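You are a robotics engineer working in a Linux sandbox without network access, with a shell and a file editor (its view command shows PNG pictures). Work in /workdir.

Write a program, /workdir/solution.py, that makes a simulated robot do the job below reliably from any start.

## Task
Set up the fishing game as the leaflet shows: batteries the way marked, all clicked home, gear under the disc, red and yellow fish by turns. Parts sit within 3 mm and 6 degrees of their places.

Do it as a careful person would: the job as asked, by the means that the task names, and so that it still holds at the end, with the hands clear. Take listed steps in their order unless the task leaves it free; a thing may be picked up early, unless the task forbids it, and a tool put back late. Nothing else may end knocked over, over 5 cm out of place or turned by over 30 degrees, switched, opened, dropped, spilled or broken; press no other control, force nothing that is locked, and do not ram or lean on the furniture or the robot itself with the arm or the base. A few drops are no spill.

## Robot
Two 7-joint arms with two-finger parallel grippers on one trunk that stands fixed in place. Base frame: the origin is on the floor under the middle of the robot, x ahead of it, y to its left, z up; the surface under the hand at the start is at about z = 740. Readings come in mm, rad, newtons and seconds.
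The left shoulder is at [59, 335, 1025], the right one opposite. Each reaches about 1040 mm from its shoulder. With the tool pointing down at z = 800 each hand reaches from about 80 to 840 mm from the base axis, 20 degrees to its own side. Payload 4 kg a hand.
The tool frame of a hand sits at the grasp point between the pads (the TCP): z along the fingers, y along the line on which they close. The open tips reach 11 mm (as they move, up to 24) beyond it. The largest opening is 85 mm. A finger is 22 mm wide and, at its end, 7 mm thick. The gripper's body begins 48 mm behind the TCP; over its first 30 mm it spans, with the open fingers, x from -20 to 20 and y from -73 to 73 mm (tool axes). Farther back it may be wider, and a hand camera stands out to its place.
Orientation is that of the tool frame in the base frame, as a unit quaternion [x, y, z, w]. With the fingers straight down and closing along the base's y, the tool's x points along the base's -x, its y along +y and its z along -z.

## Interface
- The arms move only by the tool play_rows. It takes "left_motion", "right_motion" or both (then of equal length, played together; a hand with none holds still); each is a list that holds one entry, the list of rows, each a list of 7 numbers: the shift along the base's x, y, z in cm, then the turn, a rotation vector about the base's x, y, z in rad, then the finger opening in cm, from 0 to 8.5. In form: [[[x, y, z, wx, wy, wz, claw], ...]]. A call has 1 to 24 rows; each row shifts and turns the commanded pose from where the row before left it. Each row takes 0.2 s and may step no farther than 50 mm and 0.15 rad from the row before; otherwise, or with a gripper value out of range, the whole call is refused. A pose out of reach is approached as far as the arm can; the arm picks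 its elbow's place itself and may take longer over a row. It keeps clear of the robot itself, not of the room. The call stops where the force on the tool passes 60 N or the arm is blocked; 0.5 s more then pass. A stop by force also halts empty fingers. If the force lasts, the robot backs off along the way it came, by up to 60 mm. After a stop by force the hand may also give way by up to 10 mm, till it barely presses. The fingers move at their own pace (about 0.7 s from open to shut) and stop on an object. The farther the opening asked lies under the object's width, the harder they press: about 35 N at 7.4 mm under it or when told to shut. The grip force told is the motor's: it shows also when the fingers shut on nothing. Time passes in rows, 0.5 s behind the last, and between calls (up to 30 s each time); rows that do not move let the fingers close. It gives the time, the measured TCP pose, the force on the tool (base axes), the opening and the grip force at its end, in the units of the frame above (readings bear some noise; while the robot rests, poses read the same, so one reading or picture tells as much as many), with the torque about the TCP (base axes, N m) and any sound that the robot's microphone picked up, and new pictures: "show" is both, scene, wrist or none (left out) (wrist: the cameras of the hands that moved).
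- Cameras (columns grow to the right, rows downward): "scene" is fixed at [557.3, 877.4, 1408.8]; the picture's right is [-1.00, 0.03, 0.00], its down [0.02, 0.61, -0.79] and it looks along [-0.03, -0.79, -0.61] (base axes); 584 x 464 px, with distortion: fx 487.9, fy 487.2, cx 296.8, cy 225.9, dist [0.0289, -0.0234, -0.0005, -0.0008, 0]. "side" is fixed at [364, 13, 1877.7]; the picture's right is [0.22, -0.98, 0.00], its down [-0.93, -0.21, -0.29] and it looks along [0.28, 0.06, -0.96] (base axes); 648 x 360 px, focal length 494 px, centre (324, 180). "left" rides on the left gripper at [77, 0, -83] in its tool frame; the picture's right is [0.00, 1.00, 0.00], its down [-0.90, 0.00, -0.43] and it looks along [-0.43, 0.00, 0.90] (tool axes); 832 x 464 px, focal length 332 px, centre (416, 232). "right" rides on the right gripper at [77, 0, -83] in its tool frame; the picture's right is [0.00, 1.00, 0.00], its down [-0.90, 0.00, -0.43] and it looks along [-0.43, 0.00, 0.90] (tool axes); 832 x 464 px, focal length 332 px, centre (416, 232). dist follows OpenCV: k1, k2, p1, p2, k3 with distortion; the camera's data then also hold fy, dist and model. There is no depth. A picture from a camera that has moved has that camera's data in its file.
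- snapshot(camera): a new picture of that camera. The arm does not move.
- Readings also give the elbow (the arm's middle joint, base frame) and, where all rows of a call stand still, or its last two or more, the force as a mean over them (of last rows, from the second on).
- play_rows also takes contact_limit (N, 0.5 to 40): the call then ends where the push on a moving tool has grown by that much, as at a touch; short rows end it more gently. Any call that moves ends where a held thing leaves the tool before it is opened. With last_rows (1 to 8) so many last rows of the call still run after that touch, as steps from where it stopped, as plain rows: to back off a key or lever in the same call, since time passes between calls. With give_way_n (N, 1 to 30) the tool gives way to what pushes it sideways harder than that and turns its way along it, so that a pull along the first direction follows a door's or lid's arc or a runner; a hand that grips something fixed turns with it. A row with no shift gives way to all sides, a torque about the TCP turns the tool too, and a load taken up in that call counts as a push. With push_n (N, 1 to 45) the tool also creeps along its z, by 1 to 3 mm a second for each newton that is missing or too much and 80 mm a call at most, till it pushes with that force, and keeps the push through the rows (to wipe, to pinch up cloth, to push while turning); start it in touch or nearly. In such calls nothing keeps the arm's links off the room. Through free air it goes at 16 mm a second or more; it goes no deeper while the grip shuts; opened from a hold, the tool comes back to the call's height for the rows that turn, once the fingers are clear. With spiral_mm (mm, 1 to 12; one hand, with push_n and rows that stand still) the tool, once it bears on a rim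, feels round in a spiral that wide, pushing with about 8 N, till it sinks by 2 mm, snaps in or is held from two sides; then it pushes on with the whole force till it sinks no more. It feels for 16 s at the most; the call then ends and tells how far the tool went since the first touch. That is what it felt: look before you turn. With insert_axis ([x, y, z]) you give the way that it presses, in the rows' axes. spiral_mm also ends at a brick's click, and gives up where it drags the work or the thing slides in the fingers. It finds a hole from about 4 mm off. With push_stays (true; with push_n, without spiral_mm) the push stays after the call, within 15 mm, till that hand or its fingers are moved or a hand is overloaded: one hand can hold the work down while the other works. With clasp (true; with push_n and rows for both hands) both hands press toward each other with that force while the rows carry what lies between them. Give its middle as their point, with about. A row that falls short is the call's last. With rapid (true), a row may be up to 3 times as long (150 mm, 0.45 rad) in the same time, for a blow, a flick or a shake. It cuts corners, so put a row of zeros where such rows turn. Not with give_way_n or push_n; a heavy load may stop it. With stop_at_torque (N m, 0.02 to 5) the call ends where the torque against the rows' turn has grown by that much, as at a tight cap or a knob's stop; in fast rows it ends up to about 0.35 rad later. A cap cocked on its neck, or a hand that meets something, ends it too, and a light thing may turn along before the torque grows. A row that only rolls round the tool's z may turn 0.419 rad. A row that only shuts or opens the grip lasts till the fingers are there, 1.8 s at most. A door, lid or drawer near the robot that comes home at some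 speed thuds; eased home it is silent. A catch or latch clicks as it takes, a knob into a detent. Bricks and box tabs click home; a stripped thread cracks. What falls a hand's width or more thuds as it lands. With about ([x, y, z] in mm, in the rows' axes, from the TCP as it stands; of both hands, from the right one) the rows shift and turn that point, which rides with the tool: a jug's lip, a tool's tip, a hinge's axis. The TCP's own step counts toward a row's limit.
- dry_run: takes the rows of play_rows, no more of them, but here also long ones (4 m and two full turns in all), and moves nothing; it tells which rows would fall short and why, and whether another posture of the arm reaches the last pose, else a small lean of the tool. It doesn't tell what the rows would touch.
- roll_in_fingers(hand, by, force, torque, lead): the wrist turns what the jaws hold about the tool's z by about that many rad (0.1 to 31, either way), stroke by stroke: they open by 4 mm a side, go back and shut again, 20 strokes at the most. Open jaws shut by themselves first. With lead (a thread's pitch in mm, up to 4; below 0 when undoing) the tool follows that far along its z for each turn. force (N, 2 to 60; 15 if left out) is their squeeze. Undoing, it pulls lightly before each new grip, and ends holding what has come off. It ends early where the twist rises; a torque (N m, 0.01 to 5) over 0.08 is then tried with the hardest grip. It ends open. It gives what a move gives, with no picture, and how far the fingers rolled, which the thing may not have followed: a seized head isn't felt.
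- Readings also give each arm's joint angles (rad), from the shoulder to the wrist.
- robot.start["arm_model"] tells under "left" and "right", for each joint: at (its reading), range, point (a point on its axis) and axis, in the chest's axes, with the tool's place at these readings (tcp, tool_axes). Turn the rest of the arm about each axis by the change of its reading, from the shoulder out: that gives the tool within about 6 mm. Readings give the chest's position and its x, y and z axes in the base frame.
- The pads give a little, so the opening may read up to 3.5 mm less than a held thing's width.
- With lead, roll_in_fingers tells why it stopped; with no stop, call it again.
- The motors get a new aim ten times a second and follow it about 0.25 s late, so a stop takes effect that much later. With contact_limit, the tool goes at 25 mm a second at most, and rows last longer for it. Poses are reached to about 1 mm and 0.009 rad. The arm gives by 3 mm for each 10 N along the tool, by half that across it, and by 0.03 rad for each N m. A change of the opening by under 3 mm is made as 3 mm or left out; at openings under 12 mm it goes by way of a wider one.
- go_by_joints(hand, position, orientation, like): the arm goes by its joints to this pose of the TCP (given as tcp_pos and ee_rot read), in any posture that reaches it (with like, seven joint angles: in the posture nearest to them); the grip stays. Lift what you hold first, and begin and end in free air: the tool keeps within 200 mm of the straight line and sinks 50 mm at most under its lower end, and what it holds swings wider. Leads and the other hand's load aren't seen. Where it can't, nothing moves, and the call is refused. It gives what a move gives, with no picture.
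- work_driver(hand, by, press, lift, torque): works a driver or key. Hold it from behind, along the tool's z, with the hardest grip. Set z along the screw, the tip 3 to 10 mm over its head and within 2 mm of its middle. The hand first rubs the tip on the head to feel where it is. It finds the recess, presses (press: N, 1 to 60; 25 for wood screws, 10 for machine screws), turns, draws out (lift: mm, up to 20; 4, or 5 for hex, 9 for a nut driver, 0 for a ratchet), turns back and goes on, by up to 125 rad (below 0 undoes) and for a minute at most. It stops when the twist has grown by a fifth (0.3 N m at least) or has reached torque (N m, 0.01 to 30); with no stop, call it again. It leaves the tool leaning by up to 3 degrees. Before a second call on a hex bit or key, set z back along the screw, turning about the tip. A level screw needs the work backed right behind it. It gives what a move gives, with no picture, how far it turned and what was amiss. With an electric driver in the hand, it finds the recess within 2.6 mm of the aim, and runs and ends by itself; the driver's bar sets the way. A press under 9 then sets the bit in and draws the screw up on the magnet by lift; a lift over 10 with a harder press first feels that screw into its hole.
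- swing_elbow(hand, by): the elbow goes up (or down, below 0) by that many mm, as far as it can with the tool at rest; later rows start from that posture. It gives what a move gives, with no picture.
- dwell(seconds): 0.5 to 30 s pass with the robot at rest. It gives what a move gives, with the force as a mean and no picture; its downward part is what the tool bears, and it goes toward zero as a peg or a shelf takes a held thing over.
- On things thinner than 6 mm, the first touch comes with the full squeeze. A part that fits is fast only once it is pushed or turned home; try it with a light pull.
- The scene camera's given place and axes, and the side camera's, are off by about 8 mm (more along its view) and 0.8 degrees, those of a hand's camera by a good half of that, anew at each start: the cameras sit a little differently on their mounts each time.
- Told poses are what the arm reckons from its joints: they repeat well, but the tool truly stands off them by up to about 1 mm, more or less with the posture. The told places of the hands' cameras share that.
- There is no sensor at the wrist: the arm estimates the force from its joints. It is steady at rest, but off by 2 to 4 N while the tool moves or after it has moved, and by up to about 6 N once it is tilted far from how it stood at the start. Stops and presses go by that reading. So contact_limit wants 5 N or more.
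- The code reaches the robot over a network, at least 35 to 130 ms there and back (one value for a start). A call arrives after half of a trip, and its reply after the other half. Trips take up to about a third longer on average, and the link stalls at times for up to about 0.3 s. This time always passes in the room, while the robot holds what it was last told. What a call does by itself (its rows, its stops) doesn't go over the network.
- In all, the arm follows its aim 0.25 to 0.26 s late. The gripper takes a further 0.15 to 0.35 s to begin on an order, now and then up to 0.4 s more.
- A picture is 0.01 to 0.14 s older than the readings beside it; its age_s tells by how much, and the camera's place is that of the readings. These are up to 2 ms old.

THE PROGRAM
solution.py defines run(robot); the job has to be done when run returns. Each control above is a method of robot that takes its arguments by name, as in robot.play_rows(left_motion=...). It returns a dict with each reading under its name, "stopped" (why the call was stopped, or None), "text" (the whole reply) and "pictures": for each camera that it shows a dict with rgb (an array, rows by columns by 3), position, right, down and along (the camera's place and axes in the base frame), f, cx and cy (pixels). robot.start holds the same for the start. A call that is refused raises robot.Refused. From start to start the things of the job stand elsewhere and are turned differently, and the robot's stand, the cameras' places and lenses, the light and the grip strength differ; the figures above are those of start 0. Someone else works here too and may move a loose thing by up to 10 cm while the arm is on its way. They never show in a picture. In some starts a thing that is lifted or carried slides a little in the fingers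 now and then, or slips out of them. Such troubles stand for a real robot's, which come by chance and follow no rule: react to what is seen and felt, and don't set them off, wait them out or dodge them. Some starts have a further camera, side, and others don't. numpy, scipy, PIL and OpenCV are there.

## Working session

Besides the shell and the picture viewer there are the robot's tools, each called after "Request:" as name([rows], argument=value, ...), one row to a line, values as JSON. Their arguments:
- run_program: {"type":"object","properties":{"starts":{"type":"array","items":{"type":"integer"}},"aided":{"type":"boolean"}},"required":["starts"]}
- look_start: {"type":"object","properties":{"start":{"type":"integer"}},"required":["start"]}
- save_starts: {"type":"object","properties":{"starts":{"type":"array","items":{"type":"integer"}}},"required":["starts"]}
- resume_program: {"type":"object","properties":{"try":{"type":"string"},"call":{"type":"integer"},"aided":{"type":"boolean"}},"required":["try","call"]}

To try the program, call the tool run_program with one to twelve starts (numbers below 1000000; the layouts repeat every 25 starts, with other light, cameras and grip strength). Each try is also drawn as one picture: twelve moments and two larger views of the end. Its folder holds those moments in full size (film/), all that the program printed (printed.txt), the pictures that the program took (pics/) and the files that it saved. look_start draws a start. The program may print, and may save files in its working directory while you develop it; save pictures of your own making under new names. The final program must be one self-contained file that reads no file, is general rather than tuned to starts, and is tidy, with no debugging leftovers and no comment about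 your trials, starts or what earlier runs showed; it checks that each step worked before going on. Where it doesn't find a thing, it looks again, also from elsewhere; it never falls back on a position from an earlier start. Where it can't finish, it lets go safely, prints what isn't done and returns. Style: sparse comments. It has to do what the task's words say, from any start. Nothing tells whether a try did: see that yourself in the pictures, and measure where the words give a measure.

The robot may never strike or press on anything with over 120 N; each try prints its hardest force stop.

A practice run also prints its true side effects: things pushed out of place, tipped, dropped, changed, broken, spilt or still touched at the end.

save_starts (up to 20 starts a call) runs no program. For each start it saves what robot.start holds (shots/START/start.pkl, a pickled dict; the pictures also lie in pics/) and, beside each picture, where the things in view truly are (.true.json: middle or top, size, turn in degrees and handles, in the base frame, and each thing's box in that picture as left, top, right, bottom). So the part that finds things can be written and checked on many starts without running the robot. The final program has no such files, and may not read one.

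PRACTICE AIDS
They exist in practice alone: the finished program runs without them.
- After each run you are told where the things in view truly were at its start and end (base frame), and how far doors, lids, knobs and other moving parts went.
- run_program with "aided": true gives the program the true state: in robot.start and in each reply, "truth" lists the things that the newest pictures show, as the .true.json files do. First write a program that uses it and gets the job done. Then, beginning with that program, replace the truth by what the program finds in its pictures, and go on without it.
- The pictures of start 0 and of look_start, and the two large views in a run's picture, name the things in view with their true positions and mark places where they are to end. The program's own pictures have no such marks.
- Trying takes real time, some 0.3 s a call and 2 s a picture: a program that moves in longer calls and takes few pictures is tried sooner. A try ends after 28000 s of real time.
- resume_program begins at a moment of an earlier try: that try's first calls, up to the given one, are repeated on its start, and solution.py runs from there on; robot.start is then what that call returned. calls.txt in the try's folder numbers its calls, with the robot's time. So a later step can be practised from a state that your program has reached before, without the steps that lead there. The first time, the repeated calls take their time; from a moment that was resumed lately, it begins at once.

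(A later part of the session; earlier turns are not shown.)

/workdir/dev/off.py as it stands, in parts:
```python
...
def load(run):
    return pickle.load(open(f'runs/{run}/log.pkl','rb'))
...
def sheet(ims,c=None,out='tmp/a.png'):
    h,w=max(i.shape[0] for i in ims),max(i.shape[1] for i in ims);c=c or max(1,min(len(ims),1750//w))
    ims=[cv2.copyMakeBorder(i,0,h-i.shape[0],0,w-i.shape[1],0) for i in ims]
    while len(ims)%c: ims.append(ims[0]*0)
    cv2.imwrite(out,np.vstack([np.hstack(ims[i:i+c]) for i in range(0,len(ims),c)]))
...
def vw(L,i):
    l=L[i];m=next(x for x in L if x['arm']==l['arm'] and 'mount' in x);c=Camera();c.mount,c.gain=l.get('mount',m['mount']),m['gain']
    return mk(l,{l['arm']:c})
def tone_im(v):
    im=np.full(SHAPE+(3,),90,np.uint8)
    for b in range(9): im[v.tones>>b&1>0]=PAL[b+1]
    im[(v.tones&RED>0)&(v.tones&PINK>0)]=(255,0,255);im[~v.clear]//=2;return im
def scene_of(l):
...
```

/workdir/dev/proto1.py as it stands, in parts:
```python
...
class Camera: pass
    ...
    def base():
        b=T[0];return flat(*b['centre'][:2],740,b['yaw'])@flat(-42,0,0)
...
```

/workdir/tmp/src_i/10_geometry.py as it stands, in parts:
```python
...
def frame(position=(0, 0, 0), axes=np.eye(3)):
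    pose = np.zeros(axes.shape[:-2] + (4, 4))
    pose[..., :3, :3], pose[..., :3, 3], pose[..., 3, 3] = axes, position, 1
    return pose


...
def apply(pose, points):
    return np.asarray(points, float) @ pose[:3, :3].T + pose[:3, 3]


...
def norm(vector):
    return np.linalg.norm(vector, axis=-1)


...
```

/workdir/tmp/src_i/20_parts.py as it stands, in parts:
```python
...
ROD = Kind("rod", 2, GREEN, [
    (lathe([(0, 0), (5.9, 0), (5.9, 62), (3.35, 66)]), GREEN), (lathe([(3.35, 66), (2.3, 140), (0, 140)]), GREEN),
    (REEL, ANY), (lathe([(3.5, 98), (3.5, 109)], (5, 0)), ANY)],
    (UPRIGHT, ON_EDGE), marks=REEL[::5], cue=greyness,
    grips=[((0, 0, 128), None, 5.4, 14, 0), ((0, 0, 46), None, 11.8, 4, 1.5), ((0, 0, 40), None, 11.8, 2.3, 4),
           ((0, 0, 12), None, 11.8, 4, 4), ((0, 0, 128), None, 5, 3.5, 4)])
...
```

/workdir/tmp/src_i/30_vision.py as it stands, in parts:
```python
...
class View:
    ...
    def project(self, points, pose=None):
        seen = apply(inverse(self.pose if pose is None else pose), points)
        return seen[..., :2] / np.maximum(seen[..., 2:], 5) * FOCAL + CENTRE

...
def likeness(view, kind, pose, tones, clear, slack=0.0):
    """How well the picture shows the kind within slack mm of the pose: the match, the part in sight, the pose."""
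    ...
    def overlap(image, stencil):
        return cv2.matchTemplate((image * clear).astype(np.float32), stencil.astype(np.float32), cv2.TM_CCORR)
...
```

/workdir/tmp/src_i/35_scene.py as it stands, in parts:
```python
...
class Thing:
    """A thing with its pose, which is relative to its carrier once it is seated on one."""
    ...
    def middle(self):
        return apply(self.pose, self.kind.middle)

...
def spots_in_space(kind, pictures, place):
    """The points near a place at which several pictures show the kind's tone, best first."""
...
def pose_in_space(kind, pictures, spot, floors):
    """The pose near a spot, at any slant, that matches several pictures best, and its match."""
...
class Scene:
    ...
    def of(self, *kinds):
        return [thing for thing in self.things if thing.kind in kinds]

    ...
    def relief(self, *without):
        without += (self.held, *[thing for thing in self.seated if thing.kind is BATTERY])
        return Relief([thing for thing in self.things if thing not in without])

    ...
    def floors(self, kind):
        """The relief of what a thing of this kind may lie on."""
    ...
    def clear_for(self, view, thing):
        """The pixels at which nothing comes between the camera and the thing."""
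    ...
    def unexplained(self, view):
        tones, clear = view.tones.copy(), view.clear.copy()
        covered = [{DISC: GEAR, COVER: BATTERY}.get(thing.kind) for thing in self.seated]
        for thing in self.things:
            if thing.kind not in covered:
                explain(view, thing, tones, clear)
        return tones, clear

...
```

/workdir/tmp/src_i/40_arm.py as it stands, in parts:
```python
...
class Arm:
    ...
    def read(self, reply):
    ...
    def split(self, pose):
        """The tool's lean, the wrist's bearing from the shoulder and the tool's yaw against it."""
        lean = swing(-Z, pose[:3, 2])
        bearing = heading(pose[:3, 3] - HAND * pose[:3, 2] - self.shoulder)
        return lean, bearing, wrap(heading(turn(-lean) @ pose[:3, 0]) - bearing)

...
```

Request:
run_program(starts=[700,703,704,706,709,710,712,714,716,720], aided=true)

```text
start 700: the program ran to its end; ended at 1242 s after 523 calls; force stops 0; side effects: none; picture: runs/034_start700/film.png
truly, at the start (base frame, mm): fishing game base middle [660.0, 32.0, 776.0], turned -1.0 degrees; drive gear middle [548.0, -182.0, 745.0], turned 152.0 degrees; pond disc middle [531.0, 251.0, 760.0], turned -56.0 degrees; red toy fish middle [705.0, 252.0, 760.0], turned -62.0 degrees; yellow toy fish middle [750.0, 196.0, 760.0], turned -113.0 degrees; red toy fish middle [691.0, 395.0, 760.0], turned -59.0 degrees; yellow toy fish middle [539.0, 475.0, 760.0], turned -135.0 degrees; red toy fish middle [748.0, 367.0, 760.0], turned 152.0 degrees; yellow toy fish middle [848.0, 415.0, 760.0], turned 150.0 degrees; toy fishing rod middle [715.0, -208.0, 820.0], turned -88.0 degrees; toy fishing rod middle [716.0, -264.0, 820.0], turned -88.0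 degrees; round battery middle [739.0, -425.0, 753.0], turned 21.0 degrees; round battery middle [717.0, -345.0, 753.0], turned -37.0 degrees; battery cover middle [803.0, -195.0, 758.0], turned 108.0 degrees; hub cap middle [894.0, -238.0, 749.0], turned -29.0 degrees; parts holder middle [664.0, -238.0, 760.0], turned -88.0 degrees
truly, at the end (base frame, mm): fishing game base middle [661.0, 32.0, 776.0], turned -1.0 degrees; drive gear middle [676.0, 31.0, 765.0], turned 90.0 degrees; pond disc middle [619.0, 33.0, 783.0], turned -61.0 degrees; red toy fish middle [592.0, -13.0, 795.0], turned 24.0 degrees; yellow toy fish middle [566.0, 33.0, 795.0], turned 5.0 degrees; red toy fish middle [673.0, 31.0, 795.0], turned -2.0 degrees; yellow toy fish middle [647.0, 79.0, 795.0], turned -42.0 degrees; red toy fish middle [592.0, 79.0, 795.0], turned -1.0 degrees; yellow toy fish middle [645.0, -15.0, 795.0], turned 120.0 degrees; toy fishing rod middle [763.0, -37.0, 830.0], turned 5.0 degrees; toy fishing rod middle [765.0, 91.0, 830.0], turned -23.0 degrees; round battery middle [751.0, 45.0, 773.0], turned -2.0 degrees; round battery middle [750.0, 15.0, 773.0], turned -1.0 degrees; battery cover middle [751.0, 30.0, 786.0], turned -1.0 degrees; hub cap middle [619.0, 33.0, 814.0], turned -39.0 degrees; parts holder middle [664.0, -237.0, 760.0], turned -88.0 degrees
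Trying again: the battery has slipped out of the fingers.
Trying again: the battery has slipped out of the fingers.
Trying again: the gear has slipped out of the fingers.
The gear does not sit in its place.
Trying again: the gear cannot be lined up as it is held.
Trying again: the red fish has slipped out of the fingers.
Trying again: the red fish has slipped out of the fingers.
The red fish does not sit in its place.

start 703: the program ran to its end; ended at 891 s after 401 calls; force stops 0; side effects: none; picture: runs/034_start703/film.png
truly, at the start (base frame, mm): fishing game base middle [465.0, -192.0, 776.0], turned 14.0 degrees; drive gear middle [662.0, -123.0, 745.0], turned 75.0 degrees; pond disc middle [404.0, 84.0, 760.0], turned -156.0 degrees; red toy fish middle [777.0, -77.0, 760.0], turned 115.0 degrees; yellow toy fish middle [719.0, 29.0, 760.0], turned -134.0 degrees; red toy fish middle [787.0, 176.0, 760.0], turned 96.0 degrees; yellow toy fish middle [433.0, 233.0, 760.0], turned -54.0 degrees; red toy fish middle [506.0, 241.0, 760.0], turned -47.0 degrees; yellow toy fish middle [721.0, 259.0, 760.0], turned -48.0 degrees; toy fishing rod middle [665.0, -374.0, 820.0], turned -85.0 degrees; toy fishing rod middle [670.0, -430.0, 820.0], turned -85.0 degrees; round battery middle [727.0, -253.0, 753.0], turned -26.0 degrees; round battery middle [650.0, -12.0, 753.0], turned -52.0 degrees; battery cover middle [677.0, -514.0, 758.0], turned -95.0 degrees; hub cap middle [901.0, -389.0, 749.0], turned 128.0 degrees; parts holder middle [616.0, -406.0, 760.0], turned -85.0 degrees
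truly, at the end (base frame, mm): fishing game base middle [465.0, -192.0, 776.0], turned 14.0 degrees; drive gear middle [481.0, -188.0, 765.0], turned 104.0 degrees; pond disc middle [425.0, -202.0, 783.0], turned -165.0 degrees; red toy fish middle [387.0, -165.0, 795.0], turned 15.0 degrees; yellow toy fish middle [464.0, -240.0, 795.0], turned 12.0 degrees; red toy fish middle [411.0, -255.0, 795.0], turned 15.0 degrees; yellow toy fish middle [439.0, -150.0, 795.0], turned 15.0 degrees; red toy fish middle [477.0, -188.0, 795.0], turned 14.0 degrees; yellow toy fish middle [373.0, -216.0, 795.0], turned 14.0 degrees; toy fishing rod middle [553.0, -105.0, 830.0], turned 75.0 degrees; toy fishing rod middle [583.0, -231.0, 830.0], turned 41.0 degrees; round battery middle [549.0, -156.0, 773.0], turned 14.0 degrees; round battery middle [556.0, -185.0, 773.0], turned 13.0 degrees; battery cover middle [553.0, -170.0, 786.0], turned 14.0 degrees; hub cap middle [425.0, -202.0, 814.0], turned 55.0 degrees; parts holder middle [616.0, -406.0, 760.0], turned -85.0 degrees
Trying again: the hub cap has slipped out of the fingers.
Trying again: the red fish has slipped out of the fingers.
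Trying again: the red fish has slipped out of the fingers.

start 704: the program ran to its end; ended at 1270 s after 550 calls; force stops 0; side effects: none; picture: runs/034_start704/film.png
truly, at the start (base frame, mm): fishing game base middle [503.0, -81.0, 776.0], turned 7.0 degrees; drive gear middle [645.0, -386.0, 745.0], turned -136.0 degrees; pond disc middle [463.0, 170.0, 760.0], turned -100.0 degrees; red toy fish middle [792.0, -44.0, 760.0], turned -91.0 degrees; yellow toy fish middle [715.0, 79.0, 760.0], turned -21.0 degrees; red toy fish middle [651.0, 269.0, 760.0], turned 109.0 degrees; yellow toy fish middle [458.0, 310.0, 760.0], turned -170.0 degrees; red toy fish middle [705.0, 295.0, 760.0], turned -85.0 degrees; yellow toy fish middle [656.0, 390.0, 760.0], turned 119.0 degrees; toy fishing rod middle [640.0, -246.0, 820.0], turned -90.0 degrees; toy fishing rod middle [640.0, -302.0, 820.0], turned -90.0 degrees; round battery middle [465.0, -269.0, 753.0], turned -74.0 degrees; round battery middle [614.0, -482.0, 753.0], turned -16.0 degrees; battery cover middle [536.0, -518.0, 758.0], turned -1.0 degrees; hub cap middle [706.0, -340.0, 749.0], turned -92.0 degrees; parts holder middle [589.0, -274.0, 760.0], turned -90.0 degrees
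truly, at the end (base frame, mm): fishing game base middle [503.0, -80.0, 776.0], turned 7.0 degrees; drive gear middle [518.0, -79.0, 765.0], turned -85.0 degrees; pond disc middle [461.0, -85.0, 783.0], turned -113.0 degrees; red toy fish middle [440.0, -134.0, 795.0], turned 8.0 degrees; yellow toy fish middle [494.0, -129.0, 795.0], turned 12.0 degrees; red toy fish middle [515.0, -79.0, 795.0], turned 6.0 degrees; yellow toy fish middle [407.0, -92.0, 795.0], turned 4.0 degrees; red toy fish middle [429.0, -43.0, 795.0], turned 8.0 degrees; yellow toy fish middle [481.0, -35.0, 795.0], turned 11.0 degrees; toy fishing rod middle [613.0, -135.0, 830.0], turned 3.0 degrees; toy fishing rod middle [598.0, -8.0, 830.0], turned -12.0 degrees; round battery middle [594.0, -85.0, 773.0], turned 7.0 degrees; round battery middle [590.0, -55.0, 773.0], turned 7.0 degrees; battery cover middle [592.0, -70.0, 786.0], turned 7.0 degrees; hub cap middle [461.0, -85.0, 814.0], turned -19.0 degrees; parts holder middle [589.0, -274.0, 760.0], turned -90.0 degrees
Trying again: the battery has slipped out of the fingers.
Trying again: the disc has slipped out of the fingers.
Trying again: the disc has slipped out of the fingers.
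Trying again: the fingers did not close on the disc.
Trying again: the hub cap has slipped out of the fingers.
Trying again: the red fish has slipped out of the fingers.
The red fish does not sit in its place.
Trying again: the rod has slipped out of the fingers.

start 706: the program ran to its end; ended at 1026 s after 450 calls; force stops 0; side effects: none; picture: runs/034_start706/film.png
truly, at the start (base frame, mm): fishing game base middle [541.0, 12.0, 776.0], turned 171.0 degrees; drive gear middle [697.0, -363.0, 745.0], turned -2.0 degrees; pond disc middle [585.0, 305.0, 760.0], turned -73.0 degrees; red toy fish middle [759.0, 192.0, 760.0], turned -107.0 degrees; yellow toy fish middle [722.0, 262.0, 760.0], turned 98.0 degrees; red toy fish middle [828.0, 269.0, 760.0], turned 112.0 degrees; yellow toy fish middle [327.0, 280.0, 760.0], turned -65.0 degrees; red toy fish middle [579.0, 485.0, 760.0], turned 174.0 degrees; yellow toy fish middle [723.0, 395.0, 760.0], turned -55.0 degrees; toy fishing rod middle [579.0, -211.0, 820.0], turned -117.0 degrees; toy fishing rod middle [553.0, -261.0, 820.0], turned -117.0 degrees; round battery middle [818.0, -299.0, 753.0], turned 168.0 degrees; round battery middle [752.0, -382.0, 753.0], turned -99.0 degrees; battery cover middle [714.0, -235.0, 758.0], turned 180.0 degrees; hub cap middle [609.0, -334.0, 749.0], turned 63.0 degrees; parts holder middle [520.0, -213.0, 760.0], turned -117.0 degrees
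truly, at the end (base frame, mm): fishing game base middle [542.0, 12.0, 776.0], turned 171.0 degrees; drive gear middle [526.0, 15.0, 765.0], turned -98.0 degrees; pond disc middle [583.0, 5.0, 783.0], turned -69.0 degrees; red toy fish middle [603.0, -46.0, 795.0], turned 173.0 degrees; yellow toy fish middle [565.0, 55.0, 795.0], turned 171.0 degrees; red toy fish middle [618.0, 47.0, 795.0], turned 176.0 degrees; yellow toy fish middle [637.0, -4.0, 795.0], turned 170.0 degrees; red toy fish middle [531.0, 14.0, 795.0], turned 119.0 degrees; yellow toy fish middle [549.0, -37.0, 795.0], turned 168.0 degrees; toy fishing rod middle [450.0, 95.0, 830.0], turned 169.0 degrees; toy fishing rod middle [429.0, -32.0, 830.0], turned 164.0 degrees; round battery middle [455.0, 42.0, 773.0], turned 171.0 degrees; round battery middle [450.0, 12.0, 773.0], turned 170.0 degrees; battery cover middle [453.0, 27.0, 786.0], turned 171.0 degrees; hub cap middle [583.0, 6.0, 814.0], turned 87.0 degrees; parts holder middle [520.0, -213.0, 760.0], turned -117.0 degrees
Trying again: the battery has slipped out of the fingers.
Trying again: the battery has slipped out of the fingers.
Trying again: the gear has slipped out of the fingers.
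Trying again: the disc has slipped out of the fingers.
Trying again: the yellow fish has slipped out of the fingers.

start 709: the program ran to its end; ended at 1235 s after 545 calls; force stops 0; side effects: none; picture: runs/034_start709/film.png
truly, at the start (base frame, mm): fishing game base middle [526.0, -37.0, 776.0], turned -13.0 degrees; drive gear middle [744.0, -288.0, 745.0], turned -142.0 degrees; pond disc middle [545.0, 222.0, 760.0], turned -19.0 degrees; red toy fish middle [819.0, 133.0, 760.0], turned 35.0 degrees; yellow toy fish middle [680.0, 211.0, 760.0], turned -60.0 degrees; red toy fish middle [739.0, 221.0, 760.0], turned 76.0 degrees; yellow toy fish middle [679.0, 341.0, 760.0], turned 35.0 degrees; red toy fish middle [535.0, 511.0, 760.0], turned -165.0 degrees; yellow toy fish middle [797.0, 493.0, 760.0], turned -164.0 degrees; toy fishing rod middle [654.0, -238.0, 820.0], turned -99.0 degrees; toy fishing rod middle [645.0, -293.0, 820.0], turned -99.0 degrees; round battery middle [401.0, -221.0, 753.0], turned 121.0 degrees; round battery middle [748.0, -177.0, 753.0], turned 33.0 degrees; battery cover middle [540.0, -381.0, 758.0], turned -10.0 degrees; hub cap middle [812.0, -14.0, 749.0], turned 173.0 degrees; parts holder middle [599.0, -257.0, 760.0], turned -99.0 degrees
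truly, at the end (base frame, mm): fishing game base middle [526.0, -37.0, 776.0], turned -13.0 degrees; drive gear middle [542.0, -41.0, 765.0], turned -103.0 degrees; pond disc middle [486.0, -28.0, 783.0], turned -13.0 degrees; red toy fish middle [470.0, 23.0, 795.0], turned -11.0 degrees; yellow toy fish middle [433.0, -16.0, 795.0], turned -9.0 degrees; red toy fish middle [538.0, -40.0, 795.0], turned -17.0 degrees; yellow toy fish middle [523.0, 12.0, 795.0], turned -12.0 degrees; red toy fish middle [449.0, -68.0, 795.0], turned -69.0 degrees; yellow toy fish middle [502.0, -79.0, 795.0], turned -14.0 degrees; toy fishing rod middle [641.0, -1.0, 830.0], turned -19.0 degrees; toy fishing rod middle [613.0, -126.0, 830.0], turned 4.0 degrees; round battery middle [617.0, -43.0, 773.0], turned -13.0 degrees; round battery middle [611.0, -73.0, 773.0], turned -13.0 degrees; battery cover middle [614.0, -58.0, 786.0], turned -13.0 degrees; hub cap middle [486.0, -28.0, 814.0], turned -154.0 degrees; parts holder middle [586.0, -229.0, 760.0], turned -87.0 degrees
Trying again: the battery has slipped out of the fingers.
Trying again: the cover has slipped out of the fingers.
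Trying again: the red fish has slipped out of the fingers.
Trying again: the yellow fish has slipped out of the fingers.
Trying again: the yellow fish has slipped out of the fingers.
Trying again: the rod has slipped out of the fingers.
Trying again: the rod has slipped out of the fingers.
The rod does not sit in its place.

start 710: the program ran to its end; ended at 2192 s after 895 calls; force stops 0; side effects: none; picture: runs/034_start710/film.png
truly, at the start (base frame, mm): fishing game base middle [651.0, -107.0, 776.0], turned -7.0 degrees; drive gear middle [736.0, -447.0, 745.0], turned 74.0 degrees; pond disc middle [432.0, 169.0, 760.0], turned 146.0 degrees; red toy fish middle [725.0, 48.0, 760.0], turned -77.0 degrees; yellow toy fish middle [605.0, 185.0, 760.0], turned -91.0 degrees; red toy fish middle [750.0, 222.0, 760.0], turned -129.0 degrees; yellow toy fish middle [467.0, 370.0, 760.0], turned 145.0 degrees; red toy fish middle [552.0, 371.0, 760.0], turned 160.0 degrees; yellow toy fish middle [787.0, 305.0, 760.0], turned 175.0 degrees; toy fishing rod middle [531.0, -262.0, 820.0], turned -70.0 degrees; toy fishing rod middle [550.0, -315.0, 820.0], turned -70.0 degrees; round battery middle [450.0, -356.0, 763.0], turned 18.0 degrees; round battery middle [642.0, -284.0, 753.0], turned -90.0 degrees; battery cover middle [822.0, -434.0, 758.0], turned -148.0 degrees; hub cap middle [778.0, -299.0, 749.0], turned -15.0 degrees; parts holder middle [492.0, -306.0, 760.0], turned -70.0 degrees
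truly, at the end (base frame, mm): fishing game base middle [651.0, -107.0, 776.0], turned -7.0 degrees; drive gear middle [667.0, -109.0, 765.0], turned 84.0 degrees; pond disc middle [609.0, -102.0, 783.0], turned 173.0 degrees; red toy fish middle [663.0, -108.0, 795.0], turned -6.0 degrees; yellow toy fish middle [554.0, -96.0, 795.0], turned 67.0 degrees; red toy fish middle [576.0, -145.0, 795.0], turned -144.0 degrees; yellow toy fish middle [642.0, -59.0, 795.0], turned -6.0 degrees; red toy fish middle [587.0, -54.0, 795.0], turned -10.0 degrees; yellow toy fish middle [631.0, -152.0, 795.0], turned -9.0 degrees; toy fishing rod middle [749.0, -185.0, 830.0], turned 27.0 degrees; toy fishing rod middle [761.0, -59.0, 830.0], turned -9.0 degrees; round battery middle [739.0, -132.0, 773.0], turned -6.0 degrees; round battery middle [742.0, -103.0, 773.0], turned -6.0 degrees; battery cover middle [740.0, -118.0, 786.0], turned 173.0 degrees; hub cap middle [609.0, -103.0, 814.0], turned -108.0 degrees; parts holder middle [492.0, -306.0, 760.0], turned -70.0 degrees
Trying again: the battery has slipped out of the fingers.
Trying again: the gear has slipped out of the fingers.
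Trying again: the hub cap has slipped out of the fingers.
Trying again: the yellow fish has slipped out of the fingers.
The yellow fish does not sit in its place.
Trying again: the yellow fish has slipped out of the fingers.
The yellow fish does not sit in its place.
Trying again: no hand can get at the yellow fish.
The yellow fish does not sit in its place.
Trying again: no hand can get at the yellow fish.
Trying again: the yellow fish has slipped out of the fingers.
Trying again: the rod has slipped out of the fingers.
Trying again: the rod has slipped out of the fingers.
The rod does not sit in its place.
The yellow fish does not sit in its place.
Trying again: no hand can get at the yellow fish.
The yellow fish does not sit in its place.
Trying again: no hand can get at the yellow fish.
The yellow fish does not sit in its place.
Trying again: no hand can get at the yellow fish.
The yellow fish does not sit in its place.
Trying again: no hand can get at the yellow fish.
The yellow fish does not sit in its place.
Trying again: no hand can get at the yellow fish.
The yellow fish does not sit in its place.
Trying again: no hand can get at the yellow fish.
The yellow fish does not sit in its place.
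Trying again: no hand can get at the yellow fish.
The yellow fish does not sit in its place.
Trying again: no hand can get at the yellow fish.
The yellow fish does not sit in its place.
Stopped: gave up. Not fitted: yellow fish.

start 712: the program ran to its end; ended at 1008 s after 441 calls; force stops 0; side effects: none; picture: runs/034_start712/film.png
truly, at the start (base frame, mm): fishing game base middle [620.0, -10.0, 776.0], turned -91.0 degrees; drive gear middle [659.0, -414.0, 745.0], turned -55.0 degrees; pond disc middle [664.0, 259.0, 760.0], turned -80.0 degrees; red toy fish middle [816.0, 130.0, 760.0], turned 180.0 degrees; yellow toy fish middle [751.0, 107.0, 760.0], turned -155.0 degrees; red toy fish middle [784.0, 228.0, 760.0], turned -96.0 degrees; yellow toy fish middle [595.0, 400.0, 760.0], turned 171.0 degrees; red toy fish middle [591.0, 467.0, 760.0], turned -16.0 degrees; yellow toy fish middle [731.0, 495.0, 760.0], turned 126.0 degrees; toy fishing rod middle [593.0, -226.0, 820.0], turned -104.0 degrees; toy fishing rod middle [579.0, -280.0, 820.0], turned -104.0 degrees; round battery middle [809.0, -414.0, 753.0], turned 161.0 degrees; round battery middle [657.0, -264.0, 753.0], turned 119.0 degrees; battery cover middle [550.0, -404.0, 758.0], turned 123.0 degrees; hub cap middle [760.0, -222.0, 749.0], turned -93.0 degrees; parts holder middle [537.0, -240.0, 760.0], turned -104.0 degrees
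truly, at the end (base frame, mm): fishing game base middle [620.0, -10.0, 776.0], turned -91.0 degrees; drive gear middle [620.0, -26.0, 765.0], turned 179.0 degrees; pond disc middle [621.0, 32.0, 783.0], turned -90.0 degrees; red toy fish middle [574.0, 59.0, 795.0], turned -93.0 degrees; yellow toy fish middle [668.0, 5.0, 795.0], turned -84.0 degrees; red toy fish middle [668.0, 58.0, 795.0], turned -92.0 degrees; yellow toy fish middle [621.0, 85.0, 795.0], turned -87.0 degrees; red toy fish middle [620.0, -22.0, 795.0], turned -86.0 degrees; yellow toy fish middle [574.0, 4.0, 795.0], turned -91.0 degrees; toy fishing rod middle [552.0, -114.0, 830.0], turned -82.0 degrees; toy fishing rod middle [680.0, -115.0, 830.0], turned -89.0 degrees; round battery middle [634.0, -101.0, 773.0], turned -90.0 degrees; round battery middle [604.0, -100.0, 773.0], turned -91.0 degrees; battery cover middle [619.0, -100.0, 786.0], turned 90.0 degrees; hub cap middle [620.0, 32.0, 814.0], turned -85.0 degrees; parts holder middle [536.0, -240.0, 760.0], turned -105.0 degrees
Trying again: the battery has slipped out of the fingers.
Trying again: the gear has slipped out of the fingers.
Trying again: the red fish has slipped out of the fingers.
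Trying again: the yellow fish has slipped out of the fingers.
Trying again: the rod has slipped out of the fingers.
Trying again: the rod has slipped out of the fingers.

start 714: the program ran to its end; ended at 1111 s after 494 calls; force stops 0; side effects: none; picture: runs/034_start714/film.png
truly, at the start (base frame, mm): fishing game base middle [438.0, -73.0, 776.0], turned -90.0 degrees; drive gear middle [595.0, -428.0, 745.0], turned 153.0 degrees; pond disc middle [567.0, 209.0, 760.0], turned -80.0 degrees; red toy fish middle [725.0, 103.0, 760.0], turned -81.0 degrees; yellow toy fish middle [736.0, 163.0, 760.0], turned 170.0 degrees; red toy fish middle [718.0, 263.0, 760.0], turned 13.0 degrees; yellow toy fish middle [621.0, 345.0, 760.0], turned 118.0 degrees; red toy fish middle [566.0, 397.0, 760.0], turned -105.0 degrees; yellow toy fish middle [694.0, 323.0, 760.0], turned 77.0 degrees; toy fishing rod middle [568.0, -300.0, 820.0], turned -113.0 degrees; toy fishing rod middle [546.0, -352.0, 820.0], turned -113.0 degrees; round battery middle [627.0, -48.0, 753.0], turned 95.0 degrees; round battery middle [704.0, -181.0, 753.0], turned 43.0 degrees; battery cover middle [705.0, -276.0, 758.0], turned -139.0 degrees; hub cap middle [698.0, -398.0, 749.0], turned -8.0 degrees; parts holder middle [509.0, -306.0, 760.0], turned -113.0 degrees
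truly, at the end (base frame, mm): fishing game base middle [438.0, -73.0, 776.0], turned -90.0 degrees; drive gear middle [437.0, -89.0, 765.0], turned 91.0 degrees; pond disc middle [438.0, -31.0, 783.0], turned -90.0 degrees; red toy fish middle [392.0, -4.0, 795.0], turned -88.0 degrees; yellow toy fish middle [392.0, -59.0, 795.0], turned -89.0 degrees; red toy fish middle [485.0, -4.0, 795.0], turned -89.0 degrees; yellow toy fish middle [485.0, -58.0, 795.0], turned -153.0 degrees; red toy fish middle [438.0, -85.0, 795.0], turned -90.0 degrees; yellow toy fish middle [437.0, 22.0, 795.0], turned -87.0 degrees; toy fishing rod middle [499.0, -177.0, 830.0], turned -81.0 degrees; toy fishing rod middle [372.0, -177.0, 830.0], turned -92.0 degrees; round battery middle [423.0, -163.0, 773.0], turned -89.0 degrees; round battery middle [453.0, -163.0, 773.0], turned -91.0 degrees; battery cover middle [438.0, -163.0, 786.0], turned -90.0 degrees; hub cap middle [438.0, -31.0, 814.0], turned -22.0 degrees; parts holder middle [509.0, -307.0, 760.0], turned -113.0 degrees
Trying again: the battery has slipped out of the fingers.
Trying again: the battery has slipped out of the fingers.
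Trying again: the cover has slipped out of the fingers.
Trying again: the gear has slipped out of the fingers.
Trying again: the hub cap has slipped out of the fingers.
The hub cap does not sit in its place.
Trying again: the rod has slipped out of the fingers.

start 716: the program ran to its end; ended at 8941 s after 3271 calls; force stops 0; side effects: none; picture: runs/034_start716/film.png
truly, at the start (base frame, mm): fishing game base middle [551.0, -116.0, 776.0], turned 3.0 degrees; drive gear middle [587.0, -520.0, 745.0], turned -152.0 degrees; pond disc middle [515.0, 245.0, 760.0], turned -116.0 degrees; red toy fish middle [720.0, 85.0, 760.0], turned -109.0 degrees; yellow toy fish middle [667.0, 222.0, 760.0], turned -16.0 degrees; red toy fish middle [772.0, 195.0, 760.0], turned 76.0 degrees; yellow toy fish middle [515.0, 395.0, 760.0], turned -79.0 degrees; red toy fish middle [670.0, 314.0, 760.0], turned 60.0 degrees; yellow toy fish middle [597.0, 431.0, 760.0], turned 1.0 degrees; toy fishing rod middle [647.0, -257.0, 820.0], turned -90.0 degrees; toy fishing rod middle [647.0, -313.0, 820.0], turned -90.0 degrees; round battery middle [802.0, -162.0, 753.0], turned 142.0 degrees; round battery middle [790.0, -353.0, 753.0], turned 66.0 degrees; battery cover middle [421.0, -348.0, 758.0], turned 12.0 degrees; hub cap middle [433.0, -269.0, 749.0], turned 147.0 degrees; parts holder middle [595.0, -285.0, 760.0], turned -90.0 degrees
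truly, at the end (base frame, mm): fishing game base middle [552.0, -116.0, 776.0], turned 3.0 degrees; pond disc middle [510.0, -118.0, 783.0], turned -116.0 degrees; red toy fish middle [480.0, -74.0, 795.0], turned 5.0 degrees; yellow toy fish middle [533.0, -71.0, 795.0], turned 4.0 degrees; red toy fish middle [486.0, -167.0, 795.0], turned 5.0 degrees; yellow toy fish middle [540.0, -163.0, 795.0], turned 3.0 degrees; red toy fish middle [563.0, -116.0, 795.0], turned 5.0 degrees; yellow toy fish middle [457.0, -122.0, 795.0], turned 2.0 degrees; toy fishing rod middle [610.0, -132.0, 797.0], turned -134.0 degrees; toy fishing rod middle [651.0, -48.0, 830.0], turned -7.0 degrees; round battery middle [642.0, -126.0, 773.0], turned 3.0 degrees; round battery middle [640.0, -96.0, 773.0], turned 4.0 degrees; battery cover middle [641.0, -111.0, 786.0], turned 3.0 degrees; hub cap middle [510.0, -119.0, 814.0], turned 24.0 degrees; parts holder middle [595.0, -285.0, 760.0], turned -90.0 degrees
Trying again: the cover has slipped out of the fingers.
Trying again: the gear has slipped out of the fingers.
Trying again: the hub cap has slipped out of the fingers.
Trying again: the rod has slipped out of the fingers.
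The rod does not sit in its place.
Trying again: no hand can take the rod.
Trying again: no hand can take the rod.
Trying again: no hand can take the rod.
Trying again: no hand can take the rod.
Trying again: no hand can take the rod.
Trying again: no hand can take the rod.
Trying again: no hand can take the rod.
Trying again: no hand can take the rod.
Trying again: no hand can take the rod.
Trying again: no hand can take the rod.
Trying again: no hand can take the rod.
Trying again: no hand can take the rod.
Trying again: no hand can take the rod.
Trying again: no hand can take the rod.
Trying again: no hand can take the rod.
Trying again: no hand can take the rod.
Stopped: gave up. Not fitted: rod.

start 720: the program ran to its end; ended at 1264 s after 560 calls; force stops 0; side effects: none; picture: runs/034_start720/film.png
truly, at the start (base frame, mm): fishing game base middle [456.0, 64.0, 776.0], turned -167.0 degrees; drive gear middle [380.0, -135.0, 745.0], turned 81.0 degrees; pond disc middle [535.0, 294.0, 760.0], turned 9.0 degrees; red toy fish middle [680.0, 122.0, 760.0], turned -174.0 degrees; yellow toy fish middle [697.0, 197.0, 760.0], turned -25.0 degrees; red toy fish middle [727.0, 321.0, 760.0], turned 4.0 degrees; yellow toy fish middle [499.0, 422.0, 760.0], turned -100.0 degrees; red toy fish middle [629.0, 510.0, 760.0], turned 71.0 degrees; yellow toy fish middle [567.0, 533.0, 760.0], turned -52.0 degrees; toy fishing rod middle [751.0, -32.0, 820.0], turned -76.0 degrees; toy fishing rod middle [765.0, -86.0, 820.0], turned -76.0 degrees; round battery middle [681.0, 28.0, 753.0], turned -21.0 degrees; round battery middle [521.0, -109.0, 753.0], turned -90.0 degrees; battery cover middle [643.0, -250.0, 758.0], turned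 155.0 degrees; hub cap middle [530.0, -285.0, 749.0], turned -113.0 degrees; parts holder middle [708.0, -71.0, 760.0], turned -76.0 degrees
truly, at the end (base frame, mm): fishing game base middle [456.0, 65.0, 776.0], turned -167.0 degrees; drive gear middle [441.0, 60.0, 765.0], turned 104.0 degrees; pond disc middle [497.0, 74.0, 783.0], turned 13.0 degrees; red toy fish middle [444.0, 62.0, 795.0], turned -165.0 degrees; yellow toy fish middle [481.0, 23.0, 795.0], turned -157.0 degrees; red toy fish middle [513.0, 125.0, 795.0], turned -165.0 degrees; yellow toy fish middle [460.0, 113.0, 795.0], turned -167.0 degrees; red toy fish middle [534.0, 35.0, 795.0], turned -167.0 degrees; yellow toy fish middle [549.0, 87.0, 795.0], turned -168.0 degrees; toy fishing rod middle [368.0, -19.0, 830.0], turned -143.0 degrees; toy fishing rod middle [343.0, 103.0, 830.0], turned 99.0 degrees; round battery middle [372.0, 29.0, 773.0], turned -167.0 degrees; round battery middle [365.0, 59.0, 773.0], turned -166.0 degrees; battery cover middle [369.0, 44.0, 786.0], turned -167.0 degrees; hub cap middle [497.0, 74.0, 815.0], turned -87.0 degrees
Trying again: the battery has slipped out of the fingers.
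Trying again: the cover has slipped out of the fingers.
Trying again: the red fish has slipped out of the fingers.
Trying again: the red fish has slipped out of the fingers.
Trying again: the yellow fish has slipped out of the fingers.
Trying again: the rod has slipped out of the fingers.
```

```bash
cd /workdir && export OMP_NUM_THREADS=1; sed -n '/INJECT rod/,$p' runs/034_start716/out.txt | cut -c1-235 | sed -n '2,16p'; echo; grep -n 'yellow\|HUNT y' runs/034_start710/out.txt | grep -v 'scene\|plan' | cut -c1-170 | head -16
```

```text
839s p135 c373 TROUBLE in line_up the rod has slipped out of the fingers [650.7 -45.8 960.6] yaw -28 tilt 0 w 0.0
865s p139 c382  in_place False rod [-1, 0, -2, 0, -3, 0, -4, 0]
888s p142 c390   HUNT rod [651. -47. 830.] (11s)
888s p142 c390   plan rod 0.6 (0.1s) right w 5.4 [ 648.5 -312.2  888.3] yaw 94 tilt 0 -> seat [650.6 -45.7 898.5] yaw -176 tilt 0 | thing [ 648.5 -312.2  749.9] yaw -86 tilt 0 TRUE d[ 1.5  0.8 -0.1] yaw -90.0 tilt 0
908s p143 c394   plan rod 0.2 (0.1s) right w 5.4 [ 648.9 -312.5  888.3] yaw 97 tilt 0 -> seat [650.8 -45.4 898.4] yaw -176 tilt 0 | thing [ 648.8 -312.4  749.9] yaw -83 tilt 0 TRUE d[ 1.8  0.5 -0.1] yaw -90.0 tilt 0
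915s p145 c398    held [ 648.5 -312.   749.9] yaw -79 tilt 0 TRUE d[ 1.7  0.8 -0.1] yaw -90.0 tilt 0
917s p145 c399  took w 5.3
922s p146 c400    held [651.8 -46.5 822. ] yaw 4 tilt 0 TRUE d[-0.4  1.7 -0. ] yaw -7.0 tilt 0
926s p147 c402    held [651.1 -47.7 804.1] yaw 4 tilt 0 TRUE d[-1.1  1.7  0.1] yaw -7.0 tilt 0
926s p147 c402   lined 0.1 [150.0, 0.86] [ 509.  -119.5  740. ] yaw 4 tilt 0 TRUE d[-1.1 -0.9  0.5] yaw 3.0 tilt 0
938s p148 c407  put rod short -0.1 TRUE d[-0.6  1.5 -0.1] yaw -7.0 tilt 0
941s p149 c408  in_place True rod [1, 0, 2, 0]
941s p149 c408 DONE rod cpu 27
960s p152 c414   plan rod 0.5 (0.1s) right w 5.4 [ 644.3 -258.6  888.3] yaw 90 tilt 0 -> seat [ 658.3 -174.8  898.4] yaw -177 tilt 0 | thing [ 644.3 -258.5  749.9] yaw -90 tilt 0 TRUE d[  34.3 -126.6   22.9] yaw -134.0 tilt 92
1003s p159 c430   plan rod 0.6 (0.2s) right w 5.4 [ 645.7 -257.8  888.3] yaw -150 tilt 0 -> seat [ 659.6 -172.8  898.5] yaw -56 tilt 0 | thing [ 645.7 -257.8  749.9] yaw -90 tilt 0 TRUE d[  35.7 -125.8   22.9] yaw -134.0 tilt 92

152:668s p111 c301 INJECT yellow fish
153:674s p111 c303 TROUBLE in line_up the yellow fish has slipped out of the fingers [639.5 -58.7 877. ] yaw 179 tilt 10 w 15.0
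156:697s p115 c312  in_place False yellow fish [-1, 0, -2, 0, -3, 0, -4, 0]
157:716s p118 c319   HUNT yellow fish [641. -59. 795.] (6s) 0.75 askew False [592.6  69.6 751.3] yaw -50 tilt 88 TRUE d[-0.4  1.6  0. ] yaw -146.0 tilt 90
165:758s p124 c335  put yellow fish short -0.8 TRUE d[-0.  -0.5 -0.4] yaw -6.0 tilt 0
166:766s p125 c338  in_place True yellow fish [1, 0, 2, 0]
167:766s p125 c338 DONE yellow fish cpu 14
173:784s p129 c347 INJECT yellow fish
174:793s p129 c350 TROUBLE in line_up the yellow fish has slipped out of the fingers [598.3 -32.1 880.4] yaw 62 tilt 7 w 15.0
177:816s p133 c359   HUNT yellow fish [597. -32. 857.] (0s) [0.8 1. ] askew False [513.8  62.5 751.4] yaw 97 tilt 88 TRUE d[0.3 0.4 0.1] yaw -174.0 tilt 90 [0.9 0.9] aske
187:854s p140 c378  put yellow fish short 5.4 TRUE d[0.5 1.  5.5] yaw 157.0 tilt 180
196:890s p147 c395  put yellow fish short 5.8 TRUE d[ 0.2 -0.5 -0.9] yaw 68.0 tilt 180
198:912s p150 c404  in_place False yellow fish [-1, 0, -2, 0, -1, 0, -2, 0]
200:933s p153 c411   HUNT yellow fish [555. -96. 795.] (5s) 0.89 askew False [554.  -96.3 815.1] yaw -75 tilt 2 TRUE d[-0.3 -0.5  0.1] yaw 68.0 tilt 180
204:951s p154 c413 TROUBLE in dragging no hand can get at the yellow fish [554.5 -95.7 899.4] yaw 139 tilt 0 w 28.0
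205:972s p158 c421  in_place False yellow fish [-1, 0, -2, 0, -1, 0, -2, 0]
```

```bash
cd /workdir && export OMP_NUM_THREADS=1; sed -n '174,204p' runs/034_start710/out.txt | cut -c1-330 | grep -v lined; cat > tmp/v3.py <<'E'
exec(open('dev/off.py').read())
ims = []
L = load('034_start710'); a = []
for i, p in [(i, None) for i in (131, 132, 133, 134, 135, 137, 140, 143, 147, 151, 152, 153)]:
    v = vw(L, i); t = [x for x in L[i]['truth'] if x['name'] == 'yellow toy fish' and x['tilt'] > 20]
    c = tuple(map(float, v.project(np.array(t[0]['centre']))))
    a.append(cv2.resize(cv2.getRectSubPix(v.raw[..., ::-1].copy(), (130, 130), c), (200, 200), interpolation=cv2.INTER_CUBIC))
sheet(a, 6)
L = load('034_start716'); a = []; b = []
for i in (140, 141, 142):
    v = vw(L, i); c = tuple(map(float, v.project(np.array([610, -132, 797.]))))
    for o, im in ((a, v.raw[..., ::-1].copy()), (b, tone_im(v))): o.append(cv2.resize(cv2.getRectSubPix(im, (330, 330), c), (330, 330), interpolation=cv2.INTER_CUBIC))
sheet(a + b, 3, 'tmp/b.png')
E
python3 tmp/v3.py
```

```text
793s p129 c350 TROUBLE in line_up the yellow fish has slipped out of the fingers [598.3 -32.1 880.4] yaw 62 tilt 7 w 15.0
797s p130 c352    scene -yellow fish[580.  85. 752.] +yellow fish[511.  85. 752.]t88
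802s p131 c354    scene +yellow fish[709. 295. 752.]t88
816s p133 c359   HUNT yellow fish [597. -32. 857.] (0s) [0.8 1. ] askew False [513.8  62.5 751.4] yaw 97 tilt 88 TRUE d[0.3 0.4 0.1] yaw -174.0 tilt 90 [0.9 0.9] askew False [693.9 308.1 751.3] yaw -42 tilt 88 TRUE d[ 1.8 -2.2  0. ] yaw -117.0 tilt 90
816s p133 c359   plan yellow fish 7.8 (1.2s) left w 24 [510.   91.9 771.1] yaw -83 tilt 30 -> TABLE [512.6  71.3 770.2] yaw 40 tilt 58 | thing [513.8  62.5 751.4] yaw 97 tilt 88 TRUE d[0.3 0.4 0.1] yaw -174.0 tilt 90
822s p134 c361   plan yellow fish 7.4 (0.6s) left w 24 [509.2  96.3 771.1] yaw -84 tilt 30 -> TABLE [512.6  71.3 770.2] yaw 40 tilt 58 | thing [512.1  66.9 751.3] yaw 96 tilt 88 TRUE d[-0.8  4.8  0. ] yaw -174.0 tilt 90
826s p135 c363    scene -rod[ 532. -255.  820.] +rod[ 532. -266.  820.]t0
826s p135 c363   plan yellow fish 7.3 (0.6s) left w 24 [509.2  96.2 771.1] yaw -84 tilt 30 -> TABLE [512.6  71.3 770.2] yaw 40 tilt 58 | thing [512.2  66.8 751.3] yaw 96 tilt 88 TRUE d[-0.8  4.7  0. ] yaw -174.0 tilt 90
834s p137 c367    held [512.1  67.5 751. ] yaw 96 tilt 88 TRUE d[-1.1  5.4 -0.3] yaw -174.0 tilt 90
836s p137 c368  took w 24.1
843s p138 c371    held [497.5  59.3 767.4] yaw 62 tilt 0 TRUE d[0.4 0.3 5.4] yaw 157.0 tilt 178
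846s p139 c373    held [498.6  59.6 754.3] yaw 62 tilt 0 TRUE d[0.5 0.6 5.3] yaw 157.0 tilt 178
854s p140 c378  put yellow fish short 5.4 TRUE d[0.5 1.  5.5] yaw 157.0 tilt 180
854s p140 c378   plan yellow fish 0.6 (0.1s) left w 24 [497.5  58.  787.5] yaw -121 tilt 0 -> seat [554.3 -96.9 817.1] yaw 23 tilt 0 | thing [497.5  58.  745.5] yaw -151 tilt 0 TRUE d[0.5 1.  5.5] yaw 157.0 tilt 180
860s p141 c381   plan yellow fish 0.5 (0.1s) left w 24 [498.   58.2 789.6] yaw -71 tilt 0 -> seat [555.  -96.4 817.1] yaw 9 tilt 0 | thing [498.   58.2 747.5] yaw -86 tilt 0 TRUE d[1.  1.2 7.5] yaw 157.0 tilt 180
864s p142 c382   plan yellow fish 0.3 (0.1s) left w 24 [497.2  56.8 788.3] yaw -79 tilt 0 -> seat [555.  -96.4 817.1] yaw -171 tilt 0 | thing [497.2  56.8 746.2] yaw 86 tilt 0 TRUE d[ 0.2 -0.2  6.2] yaw 157.0 tilt 180
871s p144 c386    held [497.1  58.6 746.1] yaw 83 tilt 0 TRUE d[0.1 1.7 6.1] yaw 157.0 tilt 180
873s p144 c387  took w 24.1
877s p145 c388    held [554.6 -95.6 834.8] yaw -6 tilt 0 TRUE d[1.5 0.4 6.8] yaw 68.0 tilt 179
881s p146 c390    held [555.  -96.1 803.4] yaw -7 tilt 0 TRUE d[ 0.9 -0.1  6.4] yaw 67.0 tilt 179
890s p147 c395  put yellow fish short 5.8 TRUE d[ 0.2 -0.5 -0.9] yaw 68.0 tilt 180
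895s p148 c397    scene -rod[ 529. -267.  820.]
912s p150 c404  in_place False yellow fish [-1, 0, -2, 0, -1, 0, -2, 0]
918s p151 c406    scene +yellow fish[558. -98. 810.]t0
933s p153 c411   HUNT yellow fish [555. -96. 795.] (5s) 0.89 askew False [554.  -96.3 815.1] yaw -75 tilt 2 TRUE d[-0.3 -0.5  0.1] yaw 68.0 tilt 180
933s p153 c411   plan yellow fish inf (2.4s) [554.  -96.3 815.1] yaw -75 tilt 2
933s p153 c411   plan yellow fish inf (2.6s) [554.  -96.3 815.1] yaw -75 tilt 2
933s p153 c411   plan yellow fish inf (2.7s) [554.  -96.3 815.1] yaw -75 tilt 2
951s p154 c413 TROUBLE in dragging no hand can get at the yellow fish [554.5 -95.7 899.4] yaw 139 tilt 0 w 28.0
```

View /workdir/tmp/a.png

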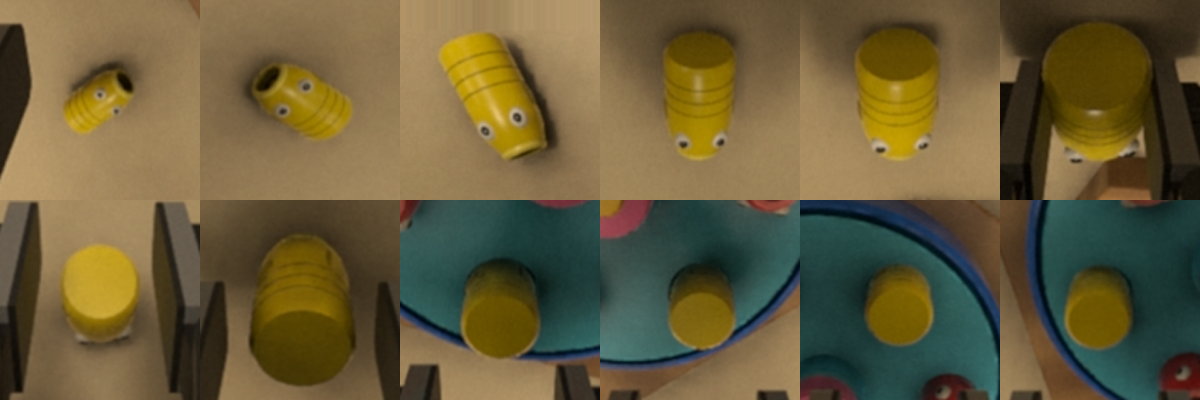

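View /workdir/tmp/b.png

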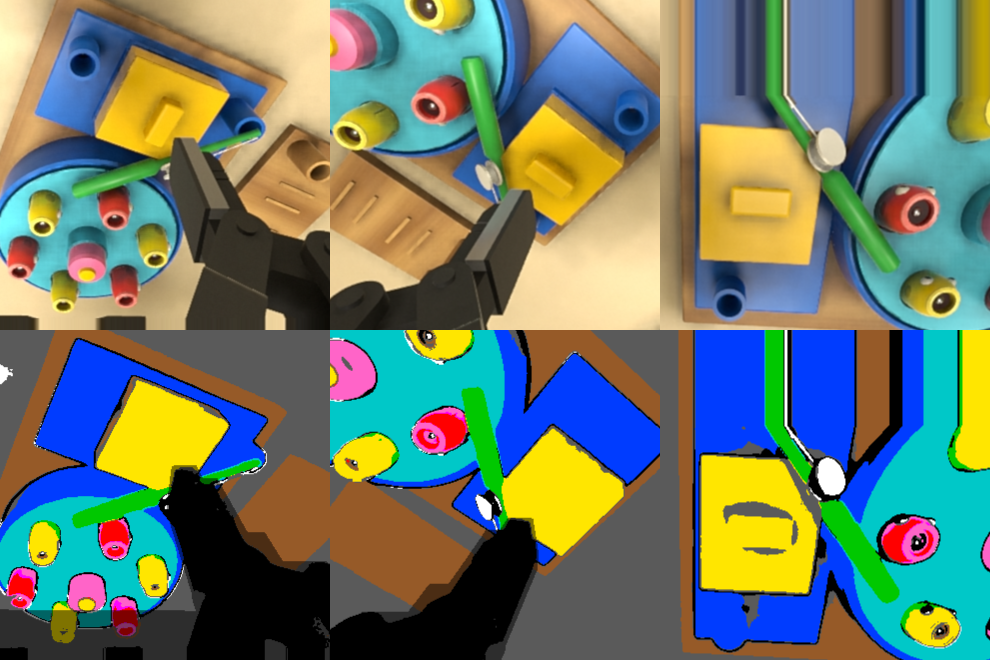

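```bash
cd /workdir && export OMP_NUM_THREADS=1
cat > tmp/h1.py <<'E'
exec(open('dev/off.py').read())
L = load('034_start716'); i = 142
sc = scene_of(L[i]); sc.base.doubted = False; views = [vw(L, j) for j in (i - 2, i - 1, i)]
print([(t.middle.round()) for t in sc.of(ROD)], [t for t in L[i]['truth'] if t['name'] == 'toy fishing rod'][0])
pictures = [(view, *sc.unexplained(view)) for view in views]; kind = ROD
for spot in spots_in_space(kind, pictures, np.array([651, -47, 830.])):
    thing = Thing(kind, frame(spot - kind.rests[0] @ kind.middle + 8 * Z, kind.rests[0]), view=views[0])
    near = [(view, tones, clear & sc.clear_for(view, thing)) for view, tones, clear in pictures]
    match, pose = pose_in_space(kind, near, spot, sc.floors(kind))
    print(spot, match, apply(pose, kind.middle), pose[:3, 2], [np.round(likeness(v, kind, pose, t, c, 1)[:2], 2) for v, t, c in near], sc.relief().overlap(apply(pose, kind.skin), 4))
E
python3 tmp/h1.py
cat > dev/ends.py <<'E'
# collects crops' end-face statistics of fish
exec(open('dev/off.py').read())
D = []
for f in sorted(glob.glob('runs/0[23][14]*/log.pkl')):
    run = f.split('/')[1]; L = load(run)
    for i, l in enumerate(L):
        odd = [t for t in l['truth'] or [] if 'toy fish' in t['name'] and 'rod' not in t['name'] and t['tilt'] > 20]
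        if 'things' in l and 'base' in dict(l['things']) and (odd and any('fish' in n and norm(apply(P, 20 * Z) - t['centre']) < 10 for n, P in l['things'] for t in odd) or i % 12 == 0):
            D.append((run, i, l))
pickle.dump(D, open('tmp/ends.pkl', 'wb')); print(len(D))
E
python3 dev/ends.py
```

```text
[array([ 648., -312.,  820.]), array([ 646., -258.,  820.])] {'name': 'toy fishing rod', 'centre': [610.0, -132.0, 797.0], 'size': [18.0, 17.0, 140.0], 'yaw': -134.0, 'tilt': 92, 'foot_top_z': [782.0, 811.0]}
[ 601. -127.  790.] 0.22332841204374768 [ 584.19 -118.87  794.8 ] [-0.97  0.26  0.01] [array([0.2 , 0.34]), array([0.28, 0.68]), array([0.18, 0.75])] 23.38901684872178
1631
```

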